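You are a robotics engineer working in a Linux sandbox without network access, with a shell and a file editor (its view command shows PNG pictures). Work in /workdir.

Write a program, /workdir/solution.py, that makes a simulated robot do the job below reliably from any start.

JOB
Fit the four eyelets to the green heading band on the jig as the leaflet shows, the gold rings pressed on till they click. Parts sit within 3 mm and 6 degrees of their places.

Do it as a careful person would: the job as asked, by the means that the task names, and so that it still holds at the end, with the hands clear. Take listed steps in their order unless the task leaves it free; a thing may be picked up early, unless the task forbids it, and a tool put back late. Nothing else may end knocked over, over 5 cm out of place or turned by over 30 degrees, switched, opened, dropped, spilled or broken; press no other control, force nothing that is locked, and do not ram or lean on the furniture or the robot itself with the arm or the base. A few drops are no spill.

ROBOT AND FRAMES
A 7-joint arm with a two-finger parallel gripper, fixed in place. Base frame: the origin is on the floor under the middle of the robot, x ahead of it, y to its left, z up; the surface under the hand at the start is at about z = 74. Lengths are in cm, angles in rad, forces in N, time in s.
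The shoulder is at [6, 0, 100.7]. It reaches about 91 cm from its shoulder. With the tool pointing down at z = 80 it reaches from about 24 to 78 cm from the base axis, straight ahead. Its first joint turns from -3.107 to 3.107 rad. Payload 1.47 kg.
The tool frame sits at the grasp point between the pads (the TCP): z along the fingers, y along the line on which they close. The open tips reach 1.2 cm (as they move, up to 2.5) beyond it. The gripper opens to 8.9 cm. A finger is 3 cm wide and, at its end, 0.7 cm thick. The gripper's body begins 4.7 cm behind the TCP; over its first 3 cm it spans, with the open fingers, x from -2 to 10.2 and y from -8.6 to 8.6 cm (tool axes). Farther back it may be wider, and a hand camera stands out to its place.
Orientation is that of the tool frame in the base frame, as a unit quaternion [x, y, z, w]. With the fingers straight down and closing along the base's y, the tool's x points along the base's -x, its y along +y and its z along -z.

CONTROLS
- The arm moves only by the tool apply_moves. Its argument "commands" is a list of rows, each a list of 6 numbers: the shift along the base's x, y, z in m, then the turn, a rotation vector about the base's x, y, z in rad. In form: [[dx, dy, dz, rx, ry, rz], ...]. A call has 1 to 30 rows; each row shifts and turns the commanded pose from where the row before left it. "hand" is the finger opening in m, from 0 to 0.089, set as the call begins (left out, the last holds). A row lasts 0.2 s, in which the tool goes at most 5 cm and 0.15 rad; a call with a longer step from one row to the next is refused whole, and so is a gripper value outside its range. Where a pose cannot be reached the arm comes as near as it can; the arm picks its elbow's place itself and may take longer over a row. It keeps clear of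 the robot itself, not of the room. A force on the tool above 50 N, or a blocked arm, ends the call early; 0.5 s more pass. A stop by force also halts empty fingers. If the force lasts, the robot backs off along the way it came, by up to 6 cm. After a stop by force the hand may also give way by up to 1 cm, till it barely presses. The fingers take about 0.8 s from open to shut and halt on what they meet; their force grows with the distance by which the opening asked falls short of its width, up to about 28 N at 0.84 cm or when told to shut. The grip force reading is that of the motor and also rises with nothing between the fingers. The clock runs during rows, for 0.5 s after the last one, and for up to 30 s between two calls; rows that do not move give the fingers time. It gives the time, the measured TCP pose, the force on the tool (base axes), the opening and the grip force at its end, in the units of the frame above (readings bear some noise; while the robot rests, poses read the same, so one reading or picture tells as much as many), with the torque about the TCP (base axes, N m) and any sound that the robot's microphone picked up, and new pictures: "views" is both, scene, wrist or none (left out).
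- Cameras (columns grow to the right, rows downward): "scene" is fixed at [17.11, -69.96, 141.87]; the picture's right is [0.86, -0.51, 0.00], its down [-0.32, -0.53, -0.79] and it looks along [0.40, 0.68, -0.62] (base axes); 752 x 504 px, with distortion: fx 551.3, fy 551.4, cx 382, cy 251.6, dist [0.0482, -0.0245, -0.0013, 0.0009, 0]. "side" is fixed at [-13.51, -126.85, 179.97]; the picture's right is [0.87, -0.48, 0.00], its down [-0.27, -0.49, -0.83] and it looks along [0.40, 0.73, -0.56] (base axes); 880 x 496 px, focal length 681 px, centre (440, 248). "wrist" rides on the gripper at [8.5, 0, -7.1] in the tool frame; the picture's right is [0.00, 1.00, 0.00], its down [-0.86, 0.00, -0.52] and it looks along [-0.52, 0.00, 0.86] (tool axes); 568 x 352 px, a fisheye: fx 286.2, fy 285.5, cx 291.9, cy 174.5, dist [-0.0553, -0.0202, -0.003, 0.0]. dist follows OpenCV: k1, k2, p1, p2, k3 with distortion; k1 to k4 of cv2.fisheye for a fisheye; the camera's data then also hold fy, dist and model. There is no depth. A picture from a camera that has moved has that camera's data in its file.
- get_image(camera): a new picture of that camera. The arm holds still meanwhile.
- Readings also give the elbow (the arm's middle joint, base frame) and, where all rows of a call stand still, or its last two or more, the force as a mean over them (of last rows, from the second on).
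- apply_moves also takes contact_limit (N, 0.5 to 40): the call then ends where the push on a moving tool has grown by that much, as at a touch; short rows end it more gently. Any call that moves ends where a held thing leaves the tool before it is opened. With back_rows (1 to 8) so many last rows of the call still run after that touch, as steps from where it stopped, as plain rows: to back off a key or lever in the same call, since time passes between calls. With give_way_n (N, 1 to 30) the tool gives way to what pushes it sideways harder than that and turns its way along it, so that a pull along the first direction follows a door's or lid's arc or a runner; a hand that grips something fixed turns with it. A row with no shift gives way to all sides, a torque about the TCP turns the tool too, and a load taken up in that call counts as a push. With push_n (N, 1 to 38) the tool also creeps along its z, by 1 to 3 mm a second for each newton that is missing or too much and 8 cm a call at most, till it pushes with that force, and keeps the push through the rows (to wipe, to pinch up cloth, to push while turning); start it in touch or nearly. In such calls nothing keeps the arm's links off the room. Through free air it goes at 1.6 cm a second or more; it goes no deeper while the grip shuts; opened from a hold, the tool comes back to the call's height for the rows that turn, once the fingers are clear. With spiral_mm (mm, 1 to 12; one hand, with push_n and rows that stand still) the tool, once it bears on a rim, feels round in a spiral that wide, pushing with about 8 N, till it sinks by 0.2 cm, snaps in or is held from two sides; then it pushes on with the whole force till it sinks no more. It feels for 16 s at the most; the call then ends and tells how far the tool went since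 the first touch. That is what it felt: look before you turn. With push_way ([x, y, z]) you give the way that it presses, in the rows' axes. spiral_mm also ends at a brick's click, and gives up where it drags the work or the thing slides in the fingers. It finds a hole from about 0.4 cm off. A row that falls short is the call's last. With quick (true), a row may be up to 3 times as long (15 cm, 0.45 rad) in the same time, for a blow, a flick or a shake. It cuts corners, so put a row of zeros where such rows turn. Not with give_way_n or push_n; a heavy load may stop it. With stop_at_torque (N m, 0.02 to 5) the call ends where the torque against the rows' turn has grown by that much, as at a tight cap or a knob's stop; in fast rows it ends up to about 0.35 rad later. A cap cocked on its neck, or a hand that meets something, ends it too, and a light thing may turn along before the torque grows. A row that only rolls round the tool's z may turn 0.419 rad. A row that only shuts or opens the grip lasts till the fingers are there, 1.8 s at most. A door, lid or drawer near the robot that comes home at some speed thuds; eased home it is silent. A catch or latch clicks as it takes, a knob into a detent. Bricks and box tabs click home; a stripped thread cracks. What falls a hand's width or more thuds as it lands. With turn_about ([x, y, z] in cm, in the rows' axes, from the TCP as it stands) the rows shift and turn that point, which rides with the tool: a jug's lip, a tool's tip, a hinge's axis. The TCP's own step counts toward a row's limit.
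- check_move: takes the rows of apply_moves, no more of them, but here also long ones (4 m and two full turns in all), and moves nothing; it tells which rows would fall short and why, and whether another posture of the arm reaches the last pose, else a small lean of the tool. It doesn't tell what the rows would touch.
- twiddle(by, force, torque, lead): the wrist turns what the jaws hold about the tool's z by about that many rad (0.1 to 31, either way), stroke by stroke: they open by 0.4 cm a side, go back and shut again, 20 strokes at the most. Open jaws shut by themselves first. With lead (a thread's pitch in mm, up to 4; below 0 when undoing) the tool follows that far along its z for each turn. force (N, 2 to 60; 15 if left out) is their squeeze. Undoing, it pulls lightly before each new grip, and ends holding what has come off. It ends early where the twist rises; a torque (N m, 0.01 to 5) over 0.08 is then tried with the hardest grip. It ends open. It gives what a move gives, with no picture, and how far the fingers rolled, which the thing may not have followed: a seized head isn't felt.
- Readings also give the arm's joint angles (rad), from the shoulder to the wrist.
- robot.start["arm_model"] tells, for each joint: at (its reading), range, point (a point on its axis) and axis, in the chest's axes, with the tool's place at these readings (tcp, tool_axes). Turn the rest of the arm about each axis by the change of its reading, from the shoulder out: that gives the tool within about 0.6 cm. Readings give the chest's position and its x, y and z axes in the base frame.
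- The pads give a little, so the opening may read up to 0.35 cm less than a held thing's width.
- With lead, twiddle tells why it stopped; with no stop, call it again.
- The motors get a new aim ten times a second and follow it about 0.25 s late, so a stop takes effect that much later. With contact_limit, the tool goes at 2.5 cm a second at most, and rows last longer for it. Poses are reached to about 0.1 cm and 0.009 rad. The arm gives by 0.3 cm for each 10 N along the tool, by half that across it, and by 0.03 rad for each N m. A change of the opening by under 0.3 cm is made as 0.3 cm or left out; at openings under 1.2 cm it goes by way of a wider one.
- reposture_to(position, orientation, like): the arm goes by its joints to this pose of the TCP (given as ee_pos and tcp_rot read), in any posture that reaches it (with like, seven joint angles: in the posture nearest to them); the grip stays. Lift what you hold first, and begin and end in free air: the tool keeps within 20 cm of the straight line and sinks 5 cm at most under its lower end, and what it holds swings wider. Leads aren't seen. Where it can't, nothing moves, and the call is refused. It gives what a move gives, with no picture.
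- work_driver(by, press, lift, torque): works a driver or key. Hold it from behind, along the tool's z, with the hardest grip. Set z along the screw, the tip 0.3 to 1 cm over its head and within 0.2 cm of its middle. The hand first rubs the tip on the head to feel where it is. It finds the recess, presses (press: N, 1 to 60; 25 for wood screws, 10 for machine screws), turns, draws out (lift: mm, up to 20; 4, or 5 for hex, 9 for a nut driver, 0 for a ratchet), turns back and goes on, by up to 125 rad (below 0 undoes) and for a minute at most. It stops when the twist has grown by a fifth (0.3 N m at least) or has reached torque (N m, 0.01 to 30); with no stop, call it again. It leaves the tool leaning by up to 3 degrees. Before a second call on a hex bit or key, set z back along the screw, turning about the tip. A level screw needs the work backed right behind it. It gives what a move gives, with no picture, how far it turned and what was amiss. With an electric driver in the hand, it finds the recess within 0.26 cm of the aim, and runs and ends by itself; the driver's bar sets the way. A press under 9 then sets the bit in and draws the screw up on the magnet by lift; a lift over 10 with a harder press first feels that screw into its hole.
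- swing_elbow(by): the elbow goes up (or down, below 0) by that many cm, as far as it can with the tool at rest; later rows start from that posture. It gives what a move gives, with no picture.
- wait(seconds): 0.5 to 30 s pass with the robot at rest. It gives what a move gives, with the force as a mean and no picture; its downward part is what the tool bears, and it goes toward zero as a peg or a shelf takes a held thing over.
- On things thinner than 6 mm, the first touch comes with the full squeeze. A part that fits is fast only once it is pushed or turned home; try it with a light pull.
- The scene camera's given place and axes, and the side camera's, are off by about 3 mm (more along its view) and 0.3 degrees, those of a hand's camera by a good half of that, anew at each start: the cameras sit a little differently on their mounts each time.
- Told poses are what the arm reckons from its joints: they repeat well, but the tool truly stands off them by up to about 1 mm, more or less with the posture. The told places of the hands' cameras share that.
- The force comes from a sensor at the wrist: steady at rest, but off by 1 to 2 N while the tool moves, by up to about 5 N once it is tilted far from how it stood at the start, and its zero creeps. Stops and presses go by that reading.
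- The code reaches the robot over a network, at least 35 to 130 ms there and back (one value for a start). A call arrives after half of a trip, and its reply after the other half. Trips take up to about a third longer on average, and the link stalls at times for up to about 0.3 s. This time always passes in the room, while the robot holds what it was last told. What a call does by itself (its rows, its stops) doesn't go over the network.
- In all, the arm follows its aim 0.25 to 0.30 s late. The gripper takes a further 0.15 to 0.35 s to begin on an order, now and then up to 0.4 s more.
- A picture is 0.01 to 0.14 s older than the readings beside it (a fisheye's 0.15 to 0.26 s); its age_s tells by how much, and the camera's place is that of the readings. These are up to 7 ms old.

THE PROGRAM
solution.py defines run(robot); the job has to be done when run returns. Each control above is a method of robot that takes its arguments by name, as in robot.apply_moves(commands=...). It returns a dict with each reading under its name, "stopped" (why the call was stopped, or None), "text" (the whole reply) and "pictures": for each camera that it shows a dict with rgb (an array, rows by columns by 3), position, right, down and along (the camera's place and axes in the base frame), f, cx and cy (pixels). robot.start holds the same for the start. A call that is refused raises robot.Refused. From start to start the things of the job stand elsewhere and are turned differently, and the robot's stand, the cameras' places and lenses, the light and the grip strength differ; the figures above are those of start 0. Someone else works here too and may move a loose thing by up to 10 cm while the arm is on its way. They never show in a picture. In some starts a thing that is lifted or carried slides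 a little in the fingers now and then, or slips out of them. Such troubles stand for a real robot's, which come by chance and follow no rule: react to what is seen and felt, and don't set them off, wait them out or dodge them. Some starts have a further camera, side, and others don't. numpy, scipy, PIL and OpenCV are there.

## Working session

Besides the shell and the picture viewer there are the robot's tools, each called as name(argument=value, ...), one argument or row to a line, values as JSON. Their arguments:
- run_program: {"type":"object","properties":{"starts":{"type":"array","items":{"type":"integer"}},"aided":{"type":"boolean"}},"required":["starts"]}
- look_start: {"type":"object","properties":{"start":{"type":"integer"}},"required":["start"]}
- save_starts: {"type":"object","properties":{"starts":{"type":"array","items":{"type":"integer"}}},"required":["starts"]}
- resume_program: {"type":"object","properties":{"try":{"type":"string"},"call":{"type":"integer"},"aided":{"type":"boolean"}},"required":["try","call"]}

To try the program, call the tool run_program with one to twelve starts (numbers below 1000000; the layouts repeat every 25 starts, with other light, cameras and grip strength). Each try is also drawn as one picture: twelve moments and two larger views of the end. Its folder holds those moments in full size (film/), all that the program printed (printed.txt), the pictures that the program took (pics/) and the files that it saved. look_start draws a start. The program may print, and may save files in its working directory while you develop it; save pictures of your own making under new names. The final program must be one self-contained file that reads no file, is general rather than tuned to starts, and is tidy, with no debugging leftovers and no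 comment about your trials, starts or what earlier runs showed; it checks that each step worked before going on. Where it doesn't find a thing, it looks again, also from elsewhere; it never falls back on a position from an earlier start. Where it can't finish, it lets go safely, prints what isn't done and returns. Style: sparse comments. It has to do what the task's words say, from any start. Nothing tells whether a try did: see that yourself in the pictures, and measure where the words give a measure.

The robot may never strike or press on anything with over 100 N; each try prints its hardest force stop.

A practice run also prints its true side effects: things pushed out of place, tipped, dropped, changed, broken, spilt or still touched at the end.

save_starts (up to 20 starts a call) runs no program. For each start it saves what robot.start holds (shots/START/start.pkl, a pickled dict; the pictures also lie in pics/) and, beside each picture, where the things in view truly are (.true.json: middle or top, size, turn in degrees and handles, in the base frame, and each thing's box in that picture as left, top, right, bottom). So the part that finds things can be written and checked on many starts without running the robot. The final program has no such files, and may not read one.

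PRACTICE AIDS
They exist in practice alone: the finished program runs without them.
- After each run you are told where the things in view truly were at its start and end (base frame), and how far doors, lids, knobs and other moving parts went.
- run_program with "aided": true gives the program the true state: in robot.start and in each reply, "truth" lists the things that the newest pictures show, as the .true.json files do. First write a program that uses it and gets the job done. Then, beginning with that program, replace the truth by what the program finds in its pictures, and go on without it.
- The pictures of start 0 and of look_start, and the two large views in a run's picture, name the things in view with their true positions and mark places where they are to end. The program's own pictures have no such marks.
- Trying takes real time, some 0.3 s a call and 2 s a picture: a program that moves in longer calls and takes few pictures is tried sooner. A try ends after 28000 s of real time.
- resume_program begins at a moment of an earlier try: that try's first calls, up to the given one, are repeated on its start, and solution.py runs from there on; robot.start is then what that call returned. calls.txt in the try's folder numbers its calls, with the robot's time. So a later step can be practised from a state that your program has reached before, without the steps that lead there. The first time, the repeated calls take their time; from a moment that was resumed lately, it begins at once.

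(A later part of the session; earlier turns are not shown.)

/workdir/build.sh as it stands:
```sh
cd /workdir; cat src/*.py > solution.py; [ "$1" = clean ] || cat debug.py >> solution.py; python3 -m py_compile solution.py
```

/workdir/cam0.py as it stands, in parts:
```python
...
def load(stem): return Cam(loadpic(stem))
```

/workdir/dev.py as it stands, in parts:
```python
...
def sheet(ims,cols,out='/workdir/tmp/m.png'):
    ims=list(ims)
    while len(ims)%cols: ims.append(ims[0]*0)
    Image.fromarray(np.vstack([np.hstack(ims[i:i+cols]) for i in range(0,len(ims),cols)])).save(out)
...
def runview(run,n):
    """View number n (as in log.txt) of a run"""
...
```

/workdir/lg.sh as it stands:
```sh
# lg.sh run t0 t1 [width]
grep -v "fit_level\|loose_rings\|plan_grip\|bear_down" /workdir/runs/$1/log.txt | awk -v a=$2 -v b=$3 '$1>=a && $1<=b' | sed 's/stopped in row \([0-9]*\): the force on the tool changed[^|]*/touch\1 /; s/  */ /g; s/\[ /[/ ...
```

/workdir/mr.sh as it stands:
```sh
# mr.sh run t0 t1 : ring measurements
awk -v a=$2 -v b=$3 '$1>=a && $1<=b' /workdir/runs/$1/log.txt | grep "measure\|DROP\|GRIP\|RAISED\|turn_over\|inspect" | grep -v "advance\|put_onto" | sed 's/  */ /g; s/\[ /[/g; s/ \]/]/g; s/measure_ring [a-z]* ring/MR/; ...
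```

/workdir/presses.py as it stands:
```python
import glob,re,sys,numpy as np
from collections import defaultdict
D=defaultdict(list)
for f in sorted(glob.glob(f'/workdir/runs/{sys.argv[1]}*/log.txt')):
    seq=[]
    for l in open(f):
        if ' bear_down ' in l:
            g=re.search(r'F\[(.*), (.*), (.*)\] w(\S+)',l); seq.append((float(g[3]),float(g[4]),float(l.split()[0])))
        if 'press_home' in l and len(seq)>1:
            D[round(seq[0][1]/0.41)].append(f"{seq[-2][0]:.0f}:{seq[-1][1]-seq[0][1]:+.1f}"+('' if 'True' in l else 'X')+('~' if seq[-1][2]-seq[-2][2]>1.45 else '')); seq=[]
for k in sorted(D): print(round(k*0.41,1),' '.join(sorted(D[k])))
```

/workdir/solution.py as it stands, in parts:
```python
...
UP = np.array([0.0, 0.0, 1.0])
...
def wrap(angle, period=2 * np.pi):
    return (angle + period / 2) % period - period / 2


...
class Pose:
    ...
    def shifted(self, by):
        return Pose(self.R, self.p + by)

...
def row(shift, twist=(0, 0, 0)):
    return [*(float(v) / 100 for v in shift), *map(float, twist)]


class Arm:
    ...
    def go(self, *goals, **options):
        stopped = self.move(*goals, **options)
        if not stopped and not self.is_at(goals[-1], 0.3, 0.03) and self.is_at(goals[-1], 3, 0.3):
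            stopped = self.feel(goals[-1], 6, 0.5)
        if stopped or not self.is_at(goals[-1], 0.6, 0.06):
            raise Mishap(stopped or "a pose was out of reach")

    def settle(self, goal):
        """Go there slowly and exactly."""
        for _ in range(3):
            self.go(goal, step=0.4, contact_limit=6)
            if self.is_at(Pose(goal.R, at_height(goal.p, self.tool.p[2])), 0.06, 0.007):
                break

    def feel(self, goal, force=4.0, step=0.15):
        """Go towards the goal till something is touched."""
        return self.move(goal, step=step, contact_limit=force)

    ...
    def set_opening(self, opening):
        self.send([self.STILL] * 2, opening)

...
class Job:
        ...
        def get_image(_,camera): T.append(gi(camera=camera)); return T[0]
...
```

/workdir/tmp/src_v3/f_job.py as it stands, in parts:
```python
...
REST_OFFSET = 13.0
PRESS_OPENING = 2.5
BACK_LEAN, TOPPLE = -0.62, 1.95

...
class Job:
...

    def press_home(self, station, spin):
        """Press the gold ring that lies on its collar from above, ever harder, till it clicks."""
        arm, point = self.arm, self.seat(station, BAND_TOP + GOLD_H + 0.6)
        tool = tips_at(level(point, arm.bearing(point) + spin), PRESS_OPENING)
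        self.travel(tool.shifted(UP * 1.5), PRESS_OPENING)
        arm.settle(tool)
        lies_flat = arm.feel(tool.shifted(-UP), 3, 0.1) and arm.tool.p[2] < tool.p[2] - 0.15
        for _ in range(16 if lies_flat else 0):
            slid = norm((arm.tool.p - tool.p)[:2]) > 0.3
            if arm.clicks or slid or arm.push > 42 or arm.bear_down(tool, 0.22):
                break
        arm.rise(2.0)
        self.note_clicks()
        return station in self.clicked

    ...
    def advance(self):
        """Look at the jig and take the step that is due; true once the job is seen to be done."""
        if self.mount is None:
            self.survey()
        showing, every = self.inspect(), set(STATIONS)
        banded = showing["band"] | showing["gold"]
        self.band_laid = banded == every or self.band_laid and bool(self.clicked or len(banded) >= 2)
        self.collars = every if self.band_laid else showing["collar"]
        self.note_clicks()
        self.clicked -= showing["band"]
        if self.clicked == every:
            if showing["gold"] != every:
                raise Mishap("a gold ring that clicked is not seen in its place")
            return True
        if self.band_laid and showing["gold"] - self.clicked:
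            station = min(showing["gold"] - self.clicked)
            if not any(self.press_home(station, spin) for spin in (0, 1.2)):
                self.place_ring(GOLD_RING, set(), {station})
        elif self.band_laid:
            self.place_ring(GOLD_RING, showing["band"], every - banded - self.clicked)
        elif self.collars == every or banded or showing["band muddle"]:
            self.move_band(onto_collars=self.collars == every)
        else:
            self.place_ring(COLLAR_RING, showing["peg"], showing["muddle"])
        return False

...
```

run_program(
  starts=[87,88,89,100,102,105,107,110],
  aided=true,
)

```text
start 87: the program ran to its end; ended at 808 s after 553 calls; force stops 0; side effects: none; picture: runs/033_start87/film.png
truly, at the start (base frame, cm): collar ring middle [55.4, 24.8, 74.7], turned -102.0 degrees; collar ring middle [48.0, 39.6, 74.7], turned 159.0 degrees; collar ring middle [47.0, 24.1, 74.7], turned -167.0 degrees; collar ring middle [67.4, 48.1, 74.7], turned -169.0 degrees; heading band middle [73.2, 0.0, 75.8], turned -90.0 degrees; face ring middle [60.5, -32.2, 75.3], turned -87.0 degrees; face ring middle [60.2, -39.5, 75.3], turned -90.0 degrees; face ring middle [69.7, -30.9, 75.3], turned -92.0 degrees; face ring middle [69.9, -39.4, 75.3], turned -92.0 degrees
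truly, at the end (base frame, cm): collar ring middle [60.1, -15.0, 76.2], turned -66.0 degrees; collar ring middle [60.2, 15.0, 76.2], turned -85.0 degrees; collar ring middle [60.2, 5.0, 76.2], turned 165.0 degrees; collar ring middle [60.2, -5.0, 76.2], turned 135.0 degrees; heading band middle [60.1, -0.1, 76.1], turned -90.0 degrees; face ring middle [60.2, 15.0, 76.7], turned 95.0 degrees; face ring middle [60.2, 5.0, 76.7], turned -17.0 degrees; face ring middle [60.2, -5.0, 76.7], turned -42.0 degrees; face ring middle [60.1, -15.0, 76.7], turned -58.0 degrees; eyelet leaflet middle [94.7, 9.1, 87.3], turned -81.0 degrees
All four eyelets are fitted and have clicked.
Dc; 74s SLIP; Dc; 102s SLIP; Dc; 130s SLIP; 203s turn_over; Dh; 389s SLIP; Dg; 511s SLIP; Dg; 575s SLIP; snap25; snap15; snap16; snap22 cpu 63

start 88: the program ran to its end; ended at 881 s after 573 calls; force stops 0; side effects: none; picture: runs/033_start88/film.png
truly, at the start (base frame, cm): collar ring middle [46.3, 34.1, 74.7], turned 29.0 degrees; collar ring middle [64.2, 41.6, 75.6], turned -158.0 degrees; collar ring middle [76.3, 36.6, 74.7], turned -108.0 degrees; collar ring middle [81.5, 17.7, 74.7], turned 128.0 degrees; heading band middle [68.2, 0.0, 75.8], turned -90.0 degrees; face ring middle [55.8, -33.2, 75.3], turned -92.0 degrees; face ring middle [55.4, -40.2, 75.3], turned -93.0 degrees; face ring middle [64.4, -31.0, 75.3], turned -93.0 degrees; face ring middle [64.3, -40.0, 75.3], turned -86.0 degrees
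truly, at the end (base frame, cm): collar ring middle [55.2, 15.0, 76.2], turned 133.0 degrees; collar ring middle [55.2, -15.0, 76.2], turned 158.0 degrees; collar ring middle [55.1, 5.0, 76.2], turned -130.0 degrees; collar ring middle [55.1, -5.0, 76.2], turned 109.0 degrees; heading band middle [55.2, 0.0, 76.1], turned -90.0 degrees; face ring middle [55.2, -15.0, 76.7], turned 25.0 degrees; face ring middle [55.1, -5.0, 76.7], turned 39.0 degrees; face ring middle [55.2, 15.0, 76.7], turned -6.0 degrees; face ring middle [55.1, 5.0, 76.7], turned -16.0 degrees; eyelet leaflet middle [91.4, -10.8, 87.3], turned -83.0 degrees
All four eyelets are fitted and have clicked.
Dc; 77s SLIP; 152s turn_over; Dc; 188s SLIP; Dc; 213s SLIP; Dh; 391s SLIP; Dg; 427s SLIP; Dg; 459s SLIP; 484s the grip on a gold ring failed; 533s drag_uphill; 533s the grip on a heading band failed; snap22; snap17; 672s SLIP; 755s turn_over; snap23; snap18 cpu 65

start 89: the program ran to its end; ended at 844 s after 574 calls; force stops 0; side effects: none; picture: runs/033_start89/film.png
truly, at the start (base frame, cm): collar ring middle [60.4, 53.4, 74.7], turned -160.0 degrees; collar ring middle [70.9, 31.8, 74.7], turned 163.0 degrees; collar ring middle [42.1, 40.0, 74.7], turned -67.0 degrees; collar ring middle [54.4, 38.7, 75.6], turned 96.0 degrees; heading band middle [68.2, 5.0, 75.8], turned -90.0 degrees; face ring middle [55.1, -26.1, 75.3], turned -91.0 degrees; face ring middle [56.0, -34.8, 75.3], turned -92.0 degrees; face ring middle [64.3, -27.7, 75.3], turned -89.0 degrees; face ring middle [64.0, -34.4, 75.3], turned -85.0 degrees
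truly, at the end (base frame, cm): collar ring middle [55.2, 20.0, 76.2], turned 178.0 degrees; collar ring middle [55.2, 10.0, 76.2], turned 175.0 degrees; collar ring middle [55.2, -10.0, 76.2], turned -124.0 degrees; collar ring middle [55.1, 0.0, 76.2], turned 26.0 degrees; heading band middle [55.2, 4.9, 76.1], turned -90.0 degrees; face ring middle [55.2, -10.0, 76.7], turned -82.0 degrees; face ring middle [55.2, 20.0, 76.7], turned -15.0 degrees; face ring middle [55.1, 0.0, 76.7], turned -22.0 degrees; face ring middle [55.2, 10.0, 76.7], turned -4.0 degrees; eyelet leaflet middle [87.6, -1.4, 87.3], turned -87.0 degrees
All four eyelets are fitted and have clicked.
Dc; 114s SLIP; Dc; 140s SLIP; Dc; 204s SLIP; Dh; 307s SLIP; 344s drag_uphill; 344s SLIP; 386s drag_uphill; 386s the grip on a heading band failed; 421s drag_uphill; 421s a heading band slipped out of the fingers; 468s drag_uphill; 468s the grip on a heading band failed; Dg; 584s SLIP; Dg; 611s SLIP; snap21; snap28; snap18; snap24 cpu 66

start 100: the program ran to its end; ended at 881 s after 600 calls; force stops 1, the hardest at 53 N; side effects: none; picture: runs/033_start100/film.png
truly, at the start (base frame, cm): collar ring middle [72.4, 28.0, 74.7], turned -176.0 degrees; collar ring middle [40.9, 36.4, 74.7], turned 6.0 degrees; collar ring middle [58.6, 46.5, 74.7], turned 36.0 degrees; collar ring middle [74.4, 40.4, 74.7], turned 58.0 degrees; heading band middle [68.2, 0.0, 75.8], turned -90.0 degrees; face ring middle [55.2, -32.7, 75.3], turned -80.0 degrees; face ring middle [55.2, -39.5, 75.3], turned -90.0 degrees; face ring middle [63.9, -30.4, 75.3], turned -94.0 degrees; face ring middle [64.2, -39.8, 75.3], turned -90.0 degrees
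truly, at the end (base frame, cm): collar ring middle [55.2, 5.0, 76.2], turned 165.0 degrees; collar ring middle [55.2, -15.0, 76.2], turned -59.0 degrees; collar ring middle [55.1, -5.0, 76.2], turned -12.0 degrees; collar ring middle [55.2, 15.0, 76.2], turned -13.0 degrees; heading band middle [55.2, 0.0, 76.1], turned -90.0 degrees; face ring middle [55.2, 15.0, 76.7], turned -7.0 degrees; face ring middle [55.1, -5.0, 76.7], turned -26.0 degrees; face ring middle [55.2, -15.0, 76.7], turned -89.0 degrees; face ring middle [55.2, 5.0, 76.7], turned -11.0 degrees; eyelet leaflet middle [92.8, -10.2, 87.3], turned -88.0 degrees
All four eyelets are fitted and have clicked.
Dc; 86s SLIP; Dc; 110s SLIP; Dc; 144s SLIP; Dh; 332s SLIP; 369s drag_uphill; 369s the grip on a heading band failed; 404s drag_uphill; 404s SLIP; 452s drag_uphill; 452s the grip on a heading band failed; 497s drag_uphill; 497s the grip on a heading band failed; snap17; Dg; 663s SLIP; Dg; 693s SLIP; snap20; snap30; snap27 cpu 71

start 102: the program ran to its end; ended at 619 s after 430 calls; force stops 0; side effects: none; picture: runs/033_start102/film.png
truly, at the start (base frame, cm): collar ring middle [81.5, 30.9, 74.7], turned -49.0 degrees; collar ring middle [73.5, 26.4, 74.7], turned 96.0 degrees; collar ring middle [40.2, 27.6, 74.7], turned -92.0 degrees; collar ring middle [41.4, 6.7, 74.7], turned -39.0 degrees; heading band middle [68.2, 0.0, 75.8], turned -90.0 degrees; face ring middle [55.1, -32.8, 75.3], turned -91.0 degrees; face ring middle [55.2, -39.5, 75.3], turned -90.0 degrees; face ring middle [64.1, -31.5, 75.3], turned -87.0 degrees; face ring middle [65.1, -38.8, 75.3], turned -90.0 degrees; eyelet leaflet middle [90.1, 0.0, 87.3], turned -84.0 degrees
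truly, at the end (base frame, cm): collar ring middle [55.2, -15.0, 76.2], turned -90.0 degrees; collar ring middle [55.1, -5.0, 76.2], turned -164.0 degrees; collar ring middle [55.2, 5.0, 76.2], turned -127.0 degrees; collar ring middle [55.2, 15.0, 76.2], turned -35.0 degrees; heading band middle [55.2, 0.0, 76.1], turned -90.0 degrees; face ring middle [55.2, -15.0, 76.7], turned -153.0 degrees; face ring middle [55.2, 5.0, 76.7], turned -11.0 degrees; face ring middle [55.2, 15.0, 76.7], turned -2.0 degrees; face ring middle [55.1, -5.0, 76.7], turned -31.0 degrees; eyelet leaflet middle [90.1, 0.0, 87.3], turned -84.0 degrees
All four eyelets are fitted and have clicked.
Dc; 122s SLIP; Dc; 149s SLIP; Dc; 264s SLIP; Dh; 332s SLIP; Dg; 364s SLIP; Dg; 396s SLIP; snap18; snap12; snap13; snap24 cpu 56

start 105: the program ran to its end; ended at 682 s after 478 calls; force stops 0; side effects: none; picture: runs/033_start105/film.png
truly, at the start (base frame, cm): collar ring middle [56.9, 29.2, 75.4], turned -148.0 degrees; collar ring middle [44.2, -0.8, 74.7], turned 74.0 degrees; collar ring middle [47.4, 32.7, 74.7], turned 73.0 degrees; collar ring middle [76.8, 19.5, 74.7], turned -144.0 degrees; heading band middle [68.2, 0.0, 75.8], turned -90.0 degrees; face ring middle [54.6, -30.3, 75.3], turned -91.0 degrees; face ring middle [55.7, -39.8, 75.3], turned -93.0 degrees; face ring middle [64.2, -31.8, 75.3], turned -90.0 degrees; face ring middle [64.5, -40.1, 75.3], turned -90.0 degrees
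truly, at the end (base frame, cm): collar ring middle [55.1, -5.0, 76.2], turned -177.0 degrees; collar ring middle [55.2, 15.0, 76.2], turned 95.0 degrees; collar ring middle [55.1, -15.0, 76.2], turned 8.0 degrees; collar ring middle [55.2, 5.0, 76.2], turned 166.0 degrees; heading band middle [55.2, -0.1, 76.1], turned -90.0 degrees; face ring middle [55.2, 15.0, 76.7], turned 6.0 degrees; face ring middle [55.1, -5.0, 76.7], turned -40.0 degrees; face ring middle [55.1, -15.0, 76.7], turned -60.0 degrees; face ring middle [55.2, 5.0, 76.7], turned -10.0 degrees; eyelet leaflet middle [88.4, -12.1, 87.3], turned -83.0 degrees
All four eyelets are fitted and have clicked.
Dc; 71s SLIP; Dc; 98s SLIP; Dc; 164s SLIP; Dh; 296s SLIP; snap23; Dg; 425s SLIP; 460s a gold ring was lost from sight; snap27; Dg; 565s SLIP; snap28; snap24 cpu 60

start 107: the program ran to its end; ended at 473 s after 343 calls; force stops 0; side effects: none; picture: runs/033_start107/film.png
truly, at the start (base frame, cm): collar ring middle [77.3, 29.8, 74.7], turned -167.0 degrees; collar ring middle [42.6, 24.1, 74.7], turned 157.0 degrees; collar ring middle [35.5, 37.6, 74.7], turned -109.0 degrees; collar ring middle [62.9, 31.2, 75.5], turned 20.0 degrees; heading band middle [68.2, 0.0, 75.8], turned -90.0 degrees; face ring middle [54.6, -30.6, 75.3], turned -93.0 degrees; face ring middle [55.2, -39.5, 75.3], turned -90.0 degrees; face ring middle [63.9, -31.4, 75.3], turned -80.0 degrees; face ring middle [64.0, -38.0, 75.3], turned -89.0 degrees
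truly, at the end (base frame, cm): collar ring middle [55.2, -5.0, 76.2], turned 171.0 degrees; collar ring middle [55.2, 15.0, 76.2], turned 159.0 degrees; collar ring middle [55.2, -15.0, 76.2], turned 147.0 degrees; collar ring middle [56.6, 5.8, 76.8], turned 62.0 degrees; heading band middle [54.5, -0.1, 77.3], turned -89.0 degrees; face ring middle [54.6, -30.6, 75.3], turned -93.0 degrees; face ring middle [55.2, -39.5, 75.3], turned -90.0 degrees; face ring middle [63.9, -31.4, 75.3], turned -80.0 degrees; face ring middle [64.0, -38.0, 75.3], turned -89.0 degrees; eyelet leaflet middle [88.0, -0.9, 87.3], turned -105.0 degrees
Not done: 4 collar rings are not seen on their pegs, the band is not on the jig, 4 gold rings are not pressed home (the heading band was not found).
Dc; 73s SLIP; Dc; 135s SLIP; Dc; 161s SLIP; Dh; 308s SLIP; 367s the heading band was not found; 387s the heading band was not found; 407s the heading band was not found; 427s the heading band was not found; 448s the heading band was not found; 468s the heading band was not found cpu 66

start 110: the program ran to its end; ended at 798 s after 557 calls; force stops 0; side effects: none; picture: runs/033_start110/film.png
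truly, at the start (base frame, cm): collar ring middle [49.3, 47.1, 74.7], turned -132.0 degrees; collar ring middle [72.1, 26.4, 74.7], turned 37.0 degrees; collar ring middle [76.6, 37.6, 74.7], turned -144.0 degrees; collar ring middle [81.8, 16.8, 74.7], turned -54.0 degrees; heading band middle [68.2, 0.0, 75.8], turned -90.0 degrees; face ring middle [55.5, -33.1, 75.3], turned -96.0 degrees; face ring middle [55.2, -39.5, 75.3], turned -90.0 degrees; face ring middle [64.2, -33.1, 75.3], turned -85.0 degrees; face ring middle [64.2, -39.8, 75.3], turned -90.0 degrees
truly, at the end (base frame, cm): collar ring middle [55.2, 5.0, 76.2], turned -173.0 degrees; collar ring middle [55.1, -15.0, 76.2], turned 0.0 degrees; collar ring middle [55.2, 15.0, 76.2], turned -54.0 degrees; collar ring middle [55.2, -5.0, 76.2], turned -43.0 degrees; heading band middle [55.1, 0.0, 76.1], turned -90.0 degrees; face ring middle [55.2, 15.0, 76.7], turned 12.0 degrees; face ring middle [55.1, -15.0, 76.7], turned -37.0 degrees; face ring middle [55.2, 5.0, 76.7], turned -9.0 degrees; face ring middle [55.2, -5.0, 76.7], turned -20.0 degrees; eyelet leaflet middle [84.5, -10.6, 87.3], turned -95.0 degrees
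All four eyelets are fitted and have clicked.
Dc; 78s SLIP; Dc; 104s SLIP; Dc; 132s SLIP; 156s SLIP; 226s turn_over; Dh; 419s SLIP; Dg; 538s SLIP; Dg; 567s SLIP; snap29; snap24; snap18; snap21 cpu 65
```

```bash
cd /workdir && python3 presses.py 033
```

```text
1.2 13:+0.0 16:+0.0 18:+0.0 20:+0.0 21:+0.0 22:+0.1 23:+0.0 24:+0.0 24:+0.0 24:+0.0 25:+0.0 27:+0.0 27:+0.0 28:+0.0
1.6 12:+0.0 15:+0.0 17:+0.0 17:+0.0 18:+0.0 18:+0.0 18:+0.1 21:+0.0 22:+0.0 23:+0.1 24:+0.1 28:+0.0 29:+0.0 30:+0.2~
```

```bash
cd /workdir && python3 - <<'E'
p='src/f_job.py'; s=open(p).read()
def rep(a,b):
    global s
    assert s.count(a)==1,a
    s=s.replace(a,b)
rep('PRESS_OPENING = 2.5\n','PRESS_STANCES = ((0.0, 1.3), (1.2, 2.0))  # spin and opening\n')
rep('def press_home(self, station, spin):','def press_home(self, station, spin, opening):')
s=s.replace('PRESS_OPENING','opening')
rep('self.press_home(station, spin) for spin in (0, 1.2)','self.press_home(station, *stance) for stance in PRESS_STANCES')
open(p,'w').write(s)
E
f() { sh lg.sh $1 $2 $3 200 | grep "GRIP\|set_opening\|feel\|passed\|drag\|check_hold" | sed 's/hold P.*//; s/feel P\(\[[^]]*\]\) ax\[[^]]*\] h[^ ]*/feel \1/; s/ last F.*//; s/heading band HOLES//; s/(the readings.*|//' | cut -c1-130; }; f 033_start100 340 525; echo; f 033_start107 270 360
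```

```text
 349.8 GRIP  [60.64 -0. 75.27] t22 true ([60.6, -0.1, 75.3], 21) 
 354.8 feel [60.93 0. 76.29] 3.00 0.20 -> touch12 | [61.09, 0.01, 76.65] F[-0.5, 0.3, 1.5] w7.25 g0.1 
 357.2 set_opening 5.53 -> None | [61.09, 0.01, 77.16] F[-1.2, 0.1, 2.6] w5.57 g0.7 
 358.6 set_opening 7.28 -> None | [61.08, 0.03, 77.06] F[0.0, -0.2, 0.0] w7.29 g0.0 
 367.6 feel [61.28 -0. 76.34] 3.00 0.25 -> None | [61.35, -0.01, 76.39] F[0.0, 0.2, 0.0] w8.88 g0.0 
 368.9 feel [57.35 -0.01 76.59] 5.00 0.30 -> touch4 | [60.95, 0.02, 76.37] F[1.2, 0.3, -0.9] w8.88 g0.0 
 368.9 drag_uphill P[60.58 -0. 75.1] ax[0.37 0. 0.93] h1.57 -> None 
 385.3 GRIP  [60.9 -0.02 75.22] t21 true ([60.8, -0.1, 75.2], 20) 
 390.6 feel [61.2 -0.02 76.29] 3.00 0.20 -> touch13 | [61.38, 0.03, 76.59] F[-0.7, 0.2, 1.4] w7.29 g0.1 
 393.0 set_opening 5.54 -> None | [61.16, 0.01, 77.14] F[-5.4, -0.1, 4.5] w5.68 g3.9 
 393.0 check_hold {'resting': True} -> [V86wr, 0.14] P[-0.04 0.14 2.11] ax[0. 0.14 -0.99] h-0.01 w5.68
 402.9 feel [61.54 -0.02 76.29] 3.00 0.25 -> None | [61.53, -0.02, 76.32] F[0.1, 0.3, 0.3] w8.88 g0.0 
 404.4 feel [57.53 -0.01 76.52] 5.00 0.30 -> touch4 | [60.96, 0.02, 76.3] F[0.7, 0.4, -0.8] w8.88 g0.0 
 404.4 drag_uphill P[60.84 -0.02 75.06] ax[0.35 -0. 0.94] h1.57 -> None 
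 405.6 feel [60.96 0.02 75.63] {'step': 0.25} -> touch3 | [60.96, 0.02, 76.06] F[0.0, 0.2, 0.8] w8.88 g0.3 
 408.7 set_opening 7.29 -> None | [61.29, 0.07, 76.79] F[0.2, -0.1, 0.3] w7.29 g0.1 
 432.7 GRIP  [60.27 0.12 75.39] t25 true ([60.2, 0.0, 75.4], 23) 
 437.4 feel [60.52 0.12 76.28] 3.00 0.20 -> touch11 | [60.59, 0.04, 76.66] F[-0.4, -0.1, 1.0] w7.25 g0.0 
 439.8 set_opening 5.49 -> None | [60.6, 0.05, 77.21] F[-0.1, 0.2, 2.4] w5.47 g0.4 
 441.2 set_opening 7.24 -> None | [60.58, 0.04, 77.09] F[0.1, -0.1, -0.1] w7.29 g0.1 
 450.2 feel [60.9 0.12 76.46] 3.00 0.25 -> touch15 | [60.93, 0.11, 76.74] F[-0.1, 0.3, 0.5] w8.88 g0.0 
 452.4 feel [56.93 0.11 76.94] 5.00 0.30 -> touch8 | [59.52, 0.13, 76.82] F[1.2, -0.4, -0.5] w8.88 g0.7 
 452.4 drag_uphill P[60.2 0.12 75.23] ax[0.42 0. 0.91] h1.57 -> None 
 476.4 GRIP  [59.92 0.07 75.51] t23 true ([59.9, 0.0, 75.5], 24) 
 481.9 feel [60.19 0.07 76.47] 3.00 0.20 -> touch13 | [60.33, 0.07, 76.66] F[-0.8, -0.2, 1.4] w7.29 g0.1 
 484.5 set_opening 5.51 -> None | [60.39, 0.09, 77.2] F[-0.3, 0.0, 2.4] w5.47 g0.0 
 486.1 set_opening 7.26 -> None | [60.35, 0.1, 77.06] F[0.0, 0.2, 0.2] w7.29 g0.0 
 494.8 feel [60.55 0.08 76.58] 3.00 0.25 -> touch14 | [60.5, 0.1, 77.07] F[-0.2, 0.2, -0.2] w8.81 g0.0 
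 496.6 feel [56.5 0.04 77.27] 5.00 0.30 -> touch6 | [59.58, 0.09, 77.2] F[2.1, -0.1, -0.7] w8.81 g0.0 
 496.6 drag_uphill P[59.85 0.07 75.35] ax[0.39 -0. 0.92] h1.59 -> None 
 516.8 GRIP  [60.39 0.15 75.41] t20 true ([60.3, 0.1, 75.4], 20) 
 521.9 feel [60.69 0.16 76.49] 3.00 0.20 -> None | [60.77, 0.18, 76.6] F[-0.2, -0.1, 2.4] w7.31 g0.1 
 524.3 set_opening 5.54 -> None | [60.69, 0.22, 76.91] F[-1.2, 0.2, 1.5] w6.0 g11.3 
 524.3 check_hold {'resting': True} -> [V115wr, 0.05] P[-0.05 0.04 1.71] ax[0. 0.14 -0.99] h0.00 w6.0

 271.1 feel [55.17 5.03 78.21] -> touch9 | [55.14, 5.0, 79.08] F[-0.6, -0.3, 0.0] w3.0 g27.4 
 275.6 set_opening 4.30 -> None | [55.0, 5.01, 78.68] F[-0.1, -0.4, -0.1] w4.32 g0.1 
 292.4 GRIP  [68.19 0.13 75.75] t0 true ([68.2, 0.0, 75.8], 0) 
 298.6 feel [68.19 0.13 76.76] 3.00 0.20 -> None | [68.21, 0.17, 76.77] F[-0.3, -0.6, -0.1] w7.32 g0.0 
 301.2 set_opening 5.55 -> None | [68.21, 0.2, 77.22] F[0.0, -0.5, -0.4] w6.0 g13.6 
 301.2 check_hold {'resting': True} -> [V70wr, 0.07] P[0.12 0. 1.65] ax[0.01 -0. -1.] h-3.14 w6.0
 325.6 GRIP  [65.79 0.03 75.76] t0 true ([65.8, -0.1, 75.8], 0) 
 330.8 feel [65.79 0.03 76.78] 3.00 0.20 -> None | [65.82, 0.06, 76.68] F[-0.2, -0.5, -0.2] w7.28 g0.0 
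 333.4 set_opening 5.55 -> None | [65.83, 0.05, 77.11] F[0.2, -0.5, -0.1] w6.0 g13.1 
 333.4 check_hold {'resting': True} -> [V77wr, 0.05] P[0.05 0.04 1.53] ax[-0. 0. -1.] h-3.14 w6.0
 338.4 check_hold -> [V78wr, 0.01] P[0.04 0.05 1.53] ax[-0. 0. -1.] h-3.14 w6.0
 342.9 feel [55.21 0.13 77.12] -> touch10 | [55.22, 0.16, 77.62] F[-0.4, -0.7, 0.3] w6.0 g13.2 
 345.9 set_opening 7.30 -> None | [55.23, 0.13, 77.72] F[0.1, -0.7, -0.2] w7.32 g0.0 
```

```bash
cd /workdir && grep -B2 "passed its" runs/033_start100/log.txt | sed 's/P\[.*|/|/' | cut -c1-200; cat > tmp/t.py <<'E'
from dev import *
run='033_start107'
M=pickle.load(open(f'runs/{run}/meta.pkl','rb')); last=None
for m in M[60:84]:
    b=[(t['centre'],t.get('tilt')) for t in m['truth'] if t['name']=='heading band' or abs(t['centre'][1]-5)<2]
    if b and b!=last: print(m['n'],m['reply']['time_s'],b); last=b
ims=[cv2.resize(runview(r,n).raw,(500,310),interpolation=cv2.INTER_AREA) for r,n in ((run,78),(run,79),(run,81),('033_start100',77),('033_start100',78),('033_start100',85))]
sheet(ims,3)
E
python3 tmp/t.py; sh lg.sh 033_start107 342 372 150
```

```text
 676.4 GRIP gold ring GOLD [55.47 -1.47 77.16] t14 true ([55.4, -1.6, 77.0], 9) hold P[-0.    0.    2.15] ax[ 0. -0. -1.] h0.00
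 682.0 feel  | [55.74, -1.08, 78.61] F[-0.2, -0.2, 0.3] w5.8 g0.0 
 684.2    STOP/HEARD stopped in row 1: the force on the tool passed its limit at 53 N (the readings are from after the stop); the commanded pose is now the measured one | [55.8, -1.11, 78.9] F[-0.5, -
61 260.3 [([68.2, 0.0, 75.8], 0)]
62 266.5 [([53.3, 4.8, 79.6], 1), ([68.2, 0.0, 75.8], 0)]
63 278.2 [([55.2, 5.0, 76.2], 0), ([68.2, 0.0, 75.8], 0)]
71 313.1 [([55.2, 5.0, 76.2], 0), ([65.8, -0.1, 75.8], 0)]
78 338.4 [([55.2, 5.0, 76.2], 0), ([55.2, 0.0, 79.3], 0)]
79 351.1 [([56.6, 5.8, 76.8], 19), ([54.5, -0.1, 77.3], 34)]
 342.9 feel P[55.21 0.13 77.12] ax[-0. 0. -1.] h-1.57 -> touch10 | [55.22, 0.16, 77.62] F[-0.4, -0.7, 0.3] w6.0 g13.2 
 345.9 set_opening 7.30 -> None | [55.23, 0.13, 77.72] F[0.1, -0.7, -0.2] w7.32 g0.0 
 345.9 put_onto P[55.16 0.09 75.89] ax[0. 0. 1.] h1.57 0.97 0.35 -> None h=0.30 J[0.438, 0.417, -0.438, 2.143, 0.293, 0.639, 1.36]
 345.9 move_band {'onto_collars': True} -> None 
 345.9 advance -> False 
 361.1 inspect -> {'band muddle': [-15.0, -5.0, 5.0, 15.0]} 
 367.4 move_band RAISED Mishap('the heading band was not found')
 367.4 advance RAISED Mishap('the heading band was not found')
 369.8 let_go -> None 
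```

View /workdir/tmp/m.png

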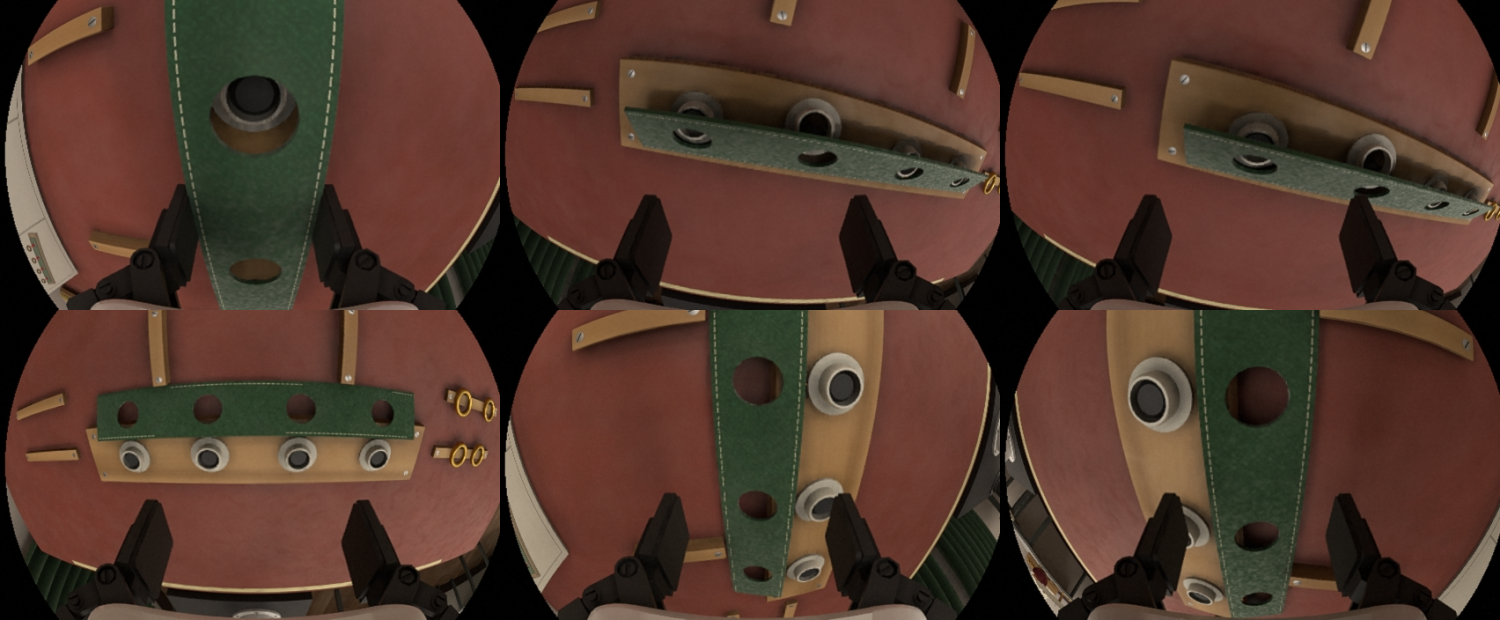

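```bash
cd /workdir && sed -n '/ 34[0-9]\.[0-9] s\| 35[01]\.[0-9] s/p' runs/033_start107/calls.txt; sh build.sh clean && cat >> solution.py <<'E'

def run(robot):
    def show(tag,r):
        print(tag,r['ee_pos'],r['wrist_force'],r['grip_width'],[(t['centre'],t.get('tilt')) for t in r.get('truth',[]) if t['name']=='heading band' or abs(t['centre'][1]-5)<2])
    show('s',robot.apply_moves(commands=[row((0,0,0))],views='both'))
    for k in range(2): show(k,robot.apply_moves(commands=[row((0,0,1.4))],views='both'))
E
```

```text
229 340.3 s apply_moves
230 342.9 s apply_moves
231 344.5 s apply_moves
232 345.9 s apply_moves
233 347.1 s apply_moves
234 351.1 s apply_moves
235 351.2 s get_image
```

resume_program(
  try="033_start107",
  call=232,
  aided=true,
)

```text
start 107: the program ran to its end; ended at 348 s after 3 calls; force stops 0; side effects: none; picture: runs/034_start107/film.png
truly, at the start (base frame, cm): collar ring middle [77.3, 29.8, 74.7], turned -167.0 degrees; collar ring middle [42.6, 24.1, 74.7], turned 157.0 degrees; collar ring middle [35.5, 37.6, 74.7], turned -109.0 degrees; collar ring middle [62.9, 31.2, 75.5], turned 20.0 degrees; heading band middle [68.2, 0.0, 75.8], turned -90.0 degrees; face ring middle [54.6, -30.6, 75.3], turned -93.0 degrees; face ring middle [55.2, -39.5, 75.3], turned -90.0 degrees; face ring middle [63.9, -31.4, 75.3], turned -80.0 degrees; face ring middle [64.0, -38.0, 75.3], turned -89.0 degrees
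truly, at the end (base frame, cm): collar ring middle [55.2, -5.0, 76.2], turned 171.0 degrees; collar ring middle [55.2, 15.0, 76.2], turned 159.0 degrees; collar ring middle [55.2, -15.0, 76.2], turned 147.0 degrees; collar ring middle [56.6, 5.8, 76.8], turned 62.0 degrees; heading band middle [54.5, -0.1, 77.3], turned -89.0 degrees; face ring middle [54.6, -30.6, 75.3], turned -93.0 degrees; face ring middle [55.2, -39.5, 75.3], turned -90.0 degrees; face ring middle [63.9, -31.4, 75.3], turned -80.0 degrees; face ring middle [64.0, -38.0, 75.3], turned -89.0 degrees; eyelet leaflet middle [88.0, -0.9, 87.3], turned -105.0 degrees
s [55.23, 0.14, 77.7] [0.0, -0.7, -0.3] 7.32 [([56.6, 5.8, 76.8], 19), ([54.5, -0.1, 77.3], 34)]
0 [55.18, 0.13, 79.12] [0.1, -0.6, -0.3] 7.32 [([56.6, 5.8, 76.8], 19), ([54.5, -0.1, 77.3], 34)]
1 [55.19, 0.13, 80.49] [-0.1, -0.8, -0.1] 7.32 [([56.6, 5.8, 76.8], 19), ([54.5, -0.1, 77.3], 34)]
```

```bash
cd /workdir && sh build.sh clean && cat >> solution.py <<'E'

def run(robot):
    def show(tag,r):
        print(tag,r['ee_pos'],r['wrist_force'],r['grip_width'],r['grip_force'],[(t['centre'],t.get('tilt')) for t in r.get('truth',[]) if t['name']=='heading band' or abs(t['centre'][1]-5)<2])
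    show('s',robot.apply_moves(commands=[row((0,0,0))],views='both'))
    for w in (6.05,6.4,7.3): show(w,robot.apply_moves(commands=[row((0,0,0))]*2,hand=w/100,views='both'))
E
```

```text
(no output)
```

resume_program(
  try="033_start107",
  call=231,
  aided=true,
)

```text
start 107: the program ran to its end; ended at 350 s after 4 calls; force stops 0; side effects: none; picture: runs/035_start107/film.png
truly, at the start (base frame, cm): collar ring middle [77.3, 29.8, 74.7], turned -167.0 degrees; collar ring middle [42.6, 24.1, 74.7], turned 157.0 degrees; collar ring middle [35.5, 37.6, 74.7], turned -109.0 degrees; collar ring middle [62.9, 31.2, 75.5], turned 20.0 degrees; heading band middle [68.2, 0.0, 75.8], turned -90.0 degrees; face ring middle [54.6, -30.6, 75.3], turned -93.0 degrees; face ring middle [55.2, -39.5, 75.3], turned -90.0 degrees; face ring middle [63.9, -31.4, 75.3], turned -80.0 degrees; face ring middle [64.0, -38.0, 75.3], turned -89.0 degrees
truly, at the end (base frame, cm): collar ring middle [55.2, -5.0, 76.2], turned 166.0 degrees; collar ring middle [55.3, 15.0, 76.2], turned 157.0 degrees; collar ring middle [55.2, -15.0, 76.2], turned 155.0 degrees; collar ring middle [51.5, 3.9, 76.2], turned 11.0 degrees; heading band middle [55.3, -0.5, 77.1], turned -88.0 degrees; face ring middle [54.6, -30.6, 75.3], turned -93.0 degrees; face ring middle [55.2, -39.5, 75.3], turned -90.0 degrees; face ring middle [63.9, -31.4, 75.3], turned -80.0 degrees; face ring middle [64.0, -38.0, 75.3], turned -89.0 degrees; eyelet leaflet middle [88.0, -0.9, 87.3], turned -105.0 degrees
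s [55.22, 0.13, 77.7] [0.2, -0.7, -0.6] 6.0 8.5 [([55.2, 5.0, 76.2], 0), ([55.2, 0.0, 76.4], 0)]
6.05 [55.23, 0.13, 77.7] [0.1, -0.6, -0.1] 6.08 1.3 [([51.5, 3.9, 76.2], 0), ([55.3, -0.5, 77.1], 0)]
6.4 [55.23, 0.13, 77.7] [0.1, -0.6, -0.5] 6.36 0.1 [([51.5, 3.9, 76.2], 0), ([55.3, -0.5, 77.1], 0)]
7.3 [55.23, 0.13, 77.7] [0.0, -0.6, -0.3] 7.28 0.1 [([51.5, 3.9, 76.2], 0), ([55.3, -0.5, 77.1], 0)]
```

resume_program(
  try="033_start107",
  call=230,
  aided=true,
)

```text
start 107: the program ran to its end; ended at 348 s after 4 calls; force stops 0; side effects: none; picture: runs/036_start107/film.png
truly, at the start (base frame, cm): collar ring middle [77.3, 29.8, 74.7], turned -167.0 degrees; collar ring middle [42.6, 24.1, 74.7], turned 157.0 degrees; collar ring middle [35.5, 37.6, 74.7], turned -109.0 degrees; collar ring middle [62.9, 31.2, 75.5], turned 20.0 degrees; heading band middle [68.2, 0.0, 75.8], turned -90.0 degrees; face ring middle [54.6, -30.6, 75.3], turned -93.0 degrees; face ring middle [55.2, -39.5, 75.3], turned -90.0 degrees; face ring middle [63.9, -31.4, 75.3], turned -80.0 degrees; face ring middle [64.0, -38.0, 75.3], turned -89.0 degrees
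truly, at the end (base frame, cm): collar ring middle [55.2, -5.0, 76.2], turned 164.0 degrees; collar ring middle [55.2, 15.0, 76.2], turned 158.0 degrees; collar ring middle [55.2, -15.0, 76.2], turned -179.0 degrees; collar ring middle [55.2, 5.0, 76.2], turned 17.0 degrees; heading band middle [55.3, 0.0, 76.1], turned -90.0 degrees; face ring middle [54.6, -30.6, 75.3], turned -93.0 degrees; face ring middle [55.2, -39.5, 75.3], turned -90.0 degrees; face ring middle [63.9, -31.4, 75.3], turned -80.0 degrees; face ring middle [64.0, -38.0, 75.3], turned -89.0 degrees; eyelet leaflet middle [88.0, -0.9, 87.3], turned -105.0 degrees
s [55.23, 0.13, 77.61] [0.0, -0.7, -0.1] 6.0 12.9 [([55.2, 5.0, 76.2], 0), ([55.2, 0.0, 76.3], 0)]
6.05 [55.23, 0.13, 77.6] [0.0, -0.6, -0.3] 6.0 0.1 [([55.2, 5.0, 76.2], 0), ([55.3, 0.0, 76.1], 0)]
6.4 [55.23, 0.13, 77.61] [0.0, -0.8, -0.3] 6.4 0.1 [([55.2, 5.0, 76.2], 0), ([55.3, 0.0, 76.1], 0)]
7.3 [55.24, 0.13, 77.61] [0.0, -0.7, -0.3] 7.32 0.1 [([55.2, 5.0, 76.2], 0), ([55.3, 0.0, 76.1], 0)]
```

```bash
cd /workdir && sh build.sh clean && cat >> solution.py <<'E'

def run(robot):
    def st():
        r=robot.get_image(camera='scene')
        T=r['truth']; b=[t for t in T if t['name']=='heading band'][0]
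        C=sorted([t for t in T if t['name']=='collar ring'],key=lambda t:t['centre'][1])
        k=[k for k in C[0] if 'turn' in k or 'yaw' in k][0]
        return b,np.array([c[k] for c in C]),[c['centre'] for c in C]
    arm=Arm(robot); home=arm.tool
    arm.set_opening(7.3)
    a=st(); robot.wait(seconds=5); b=st(); print(a[1],b[1])
    rng=np.random.default_rng(1); out=[]
    for k in range(36):
        lift=(0,0.15,0.35)[k%3]
        g=home.shifted(UP*0.15)
        arm.settle(g); arm.set_opening(5.55); arm.go(g.shifted(UP*0.6),step=0.3)
        off=np.array([*rng.uniform(-0.1,0.1,2),0])
        arm.feel(g.shifted(off+UP*(lift if lift else -0.3)))
        a=st(); arm.set_opening(7.3); b=st()
        bad=abs(b[0]['centre'][2]-76.1)>0.1 or len(b[1])!=len(a[1])
        out.append((lift,-1 if bad else int(abs(wrap(b[1]-a[1],360)).max())))
        if bad: print(b[0]['centre'],b[2]); break
    for l in (0,0.15,0.35): print(l,[x for a,x in out if a==l])
E
```

```text
(no output)
```

resume_program(
  try="033_start107",
  call=230,
  aided=true,
)

```text
start 107: the program ran to its end; ended at 634 s after 274 calls; force stops 0; side effects: none; picture: runs/037_start107/film.png
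truly, at the start (base frame, cm): collar ring middle [77.3, 29.8, 74.7], turned -167.0 degrees; collar ring middle [42.6, 24.1, 74.7], turned 157.0 degrees; collar ring middle [35.5, 37.6, 74.7], turned -109.0 degrees; collar ring middle [62.9, 31.2, 75.5], turned 20.0 degrees; heading band middle [68.2, 0.0, 75.8], turned -90.0 degrees; face ring middle [54.6, -30.6, 75.3], turned -93.0 degrees; face ring middle [55.2, -39.5, 75.3], turned -90.0 degrees; face ring middle [63.9, -31.4, 75.3], turned -80.0 degrees; face ring middle [64.0, -38.0, 75.3], turned -89.0 degrees
truly, at the end (base frame, cm): collar ring middle [55.3, -5.0, 76.2], turned 170.0 degrees; collar ring middle [55.2, 15.0, 76.2], turned -158.0 degrees; collar ring middle [55.2, -15.0, 76.2], turned 175.0 degrees; collar ring middle [55.2, 5.0, 76.2], turned 30.0 degrees; heading band middle [55.1, 0.0, 76.1], turned -90.0 degrees; face ring middle [54.6, -30.6, 75.3], turned -93.0 degrees; face ring middle [55.2, -39.5, 75.3], turned -90.0 degrees; face ring middle [63.9, -31.4, 75.3], turned -80.0 degrees; face ring middle [64.0, -38.0, 75.3], turned -89.0 degrees; eyelet leaflet middle [88.0, -0.9, 87.3], turned -105.0 degrees
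[ 175.  170.   32. -156.] [ 175.  170.   32. -156.]
0 [0, 0, 0, 0, 0, 0, 0, 1, 0, 0, 0, 0]
0.15 [0, 0, 0, 0, 0, 0, 0, 0, 1, 1, 0, 0]
0.35 [0, 0, 0, 1, 1, 1, 0, 0, 0, 0, 0, 0]
```

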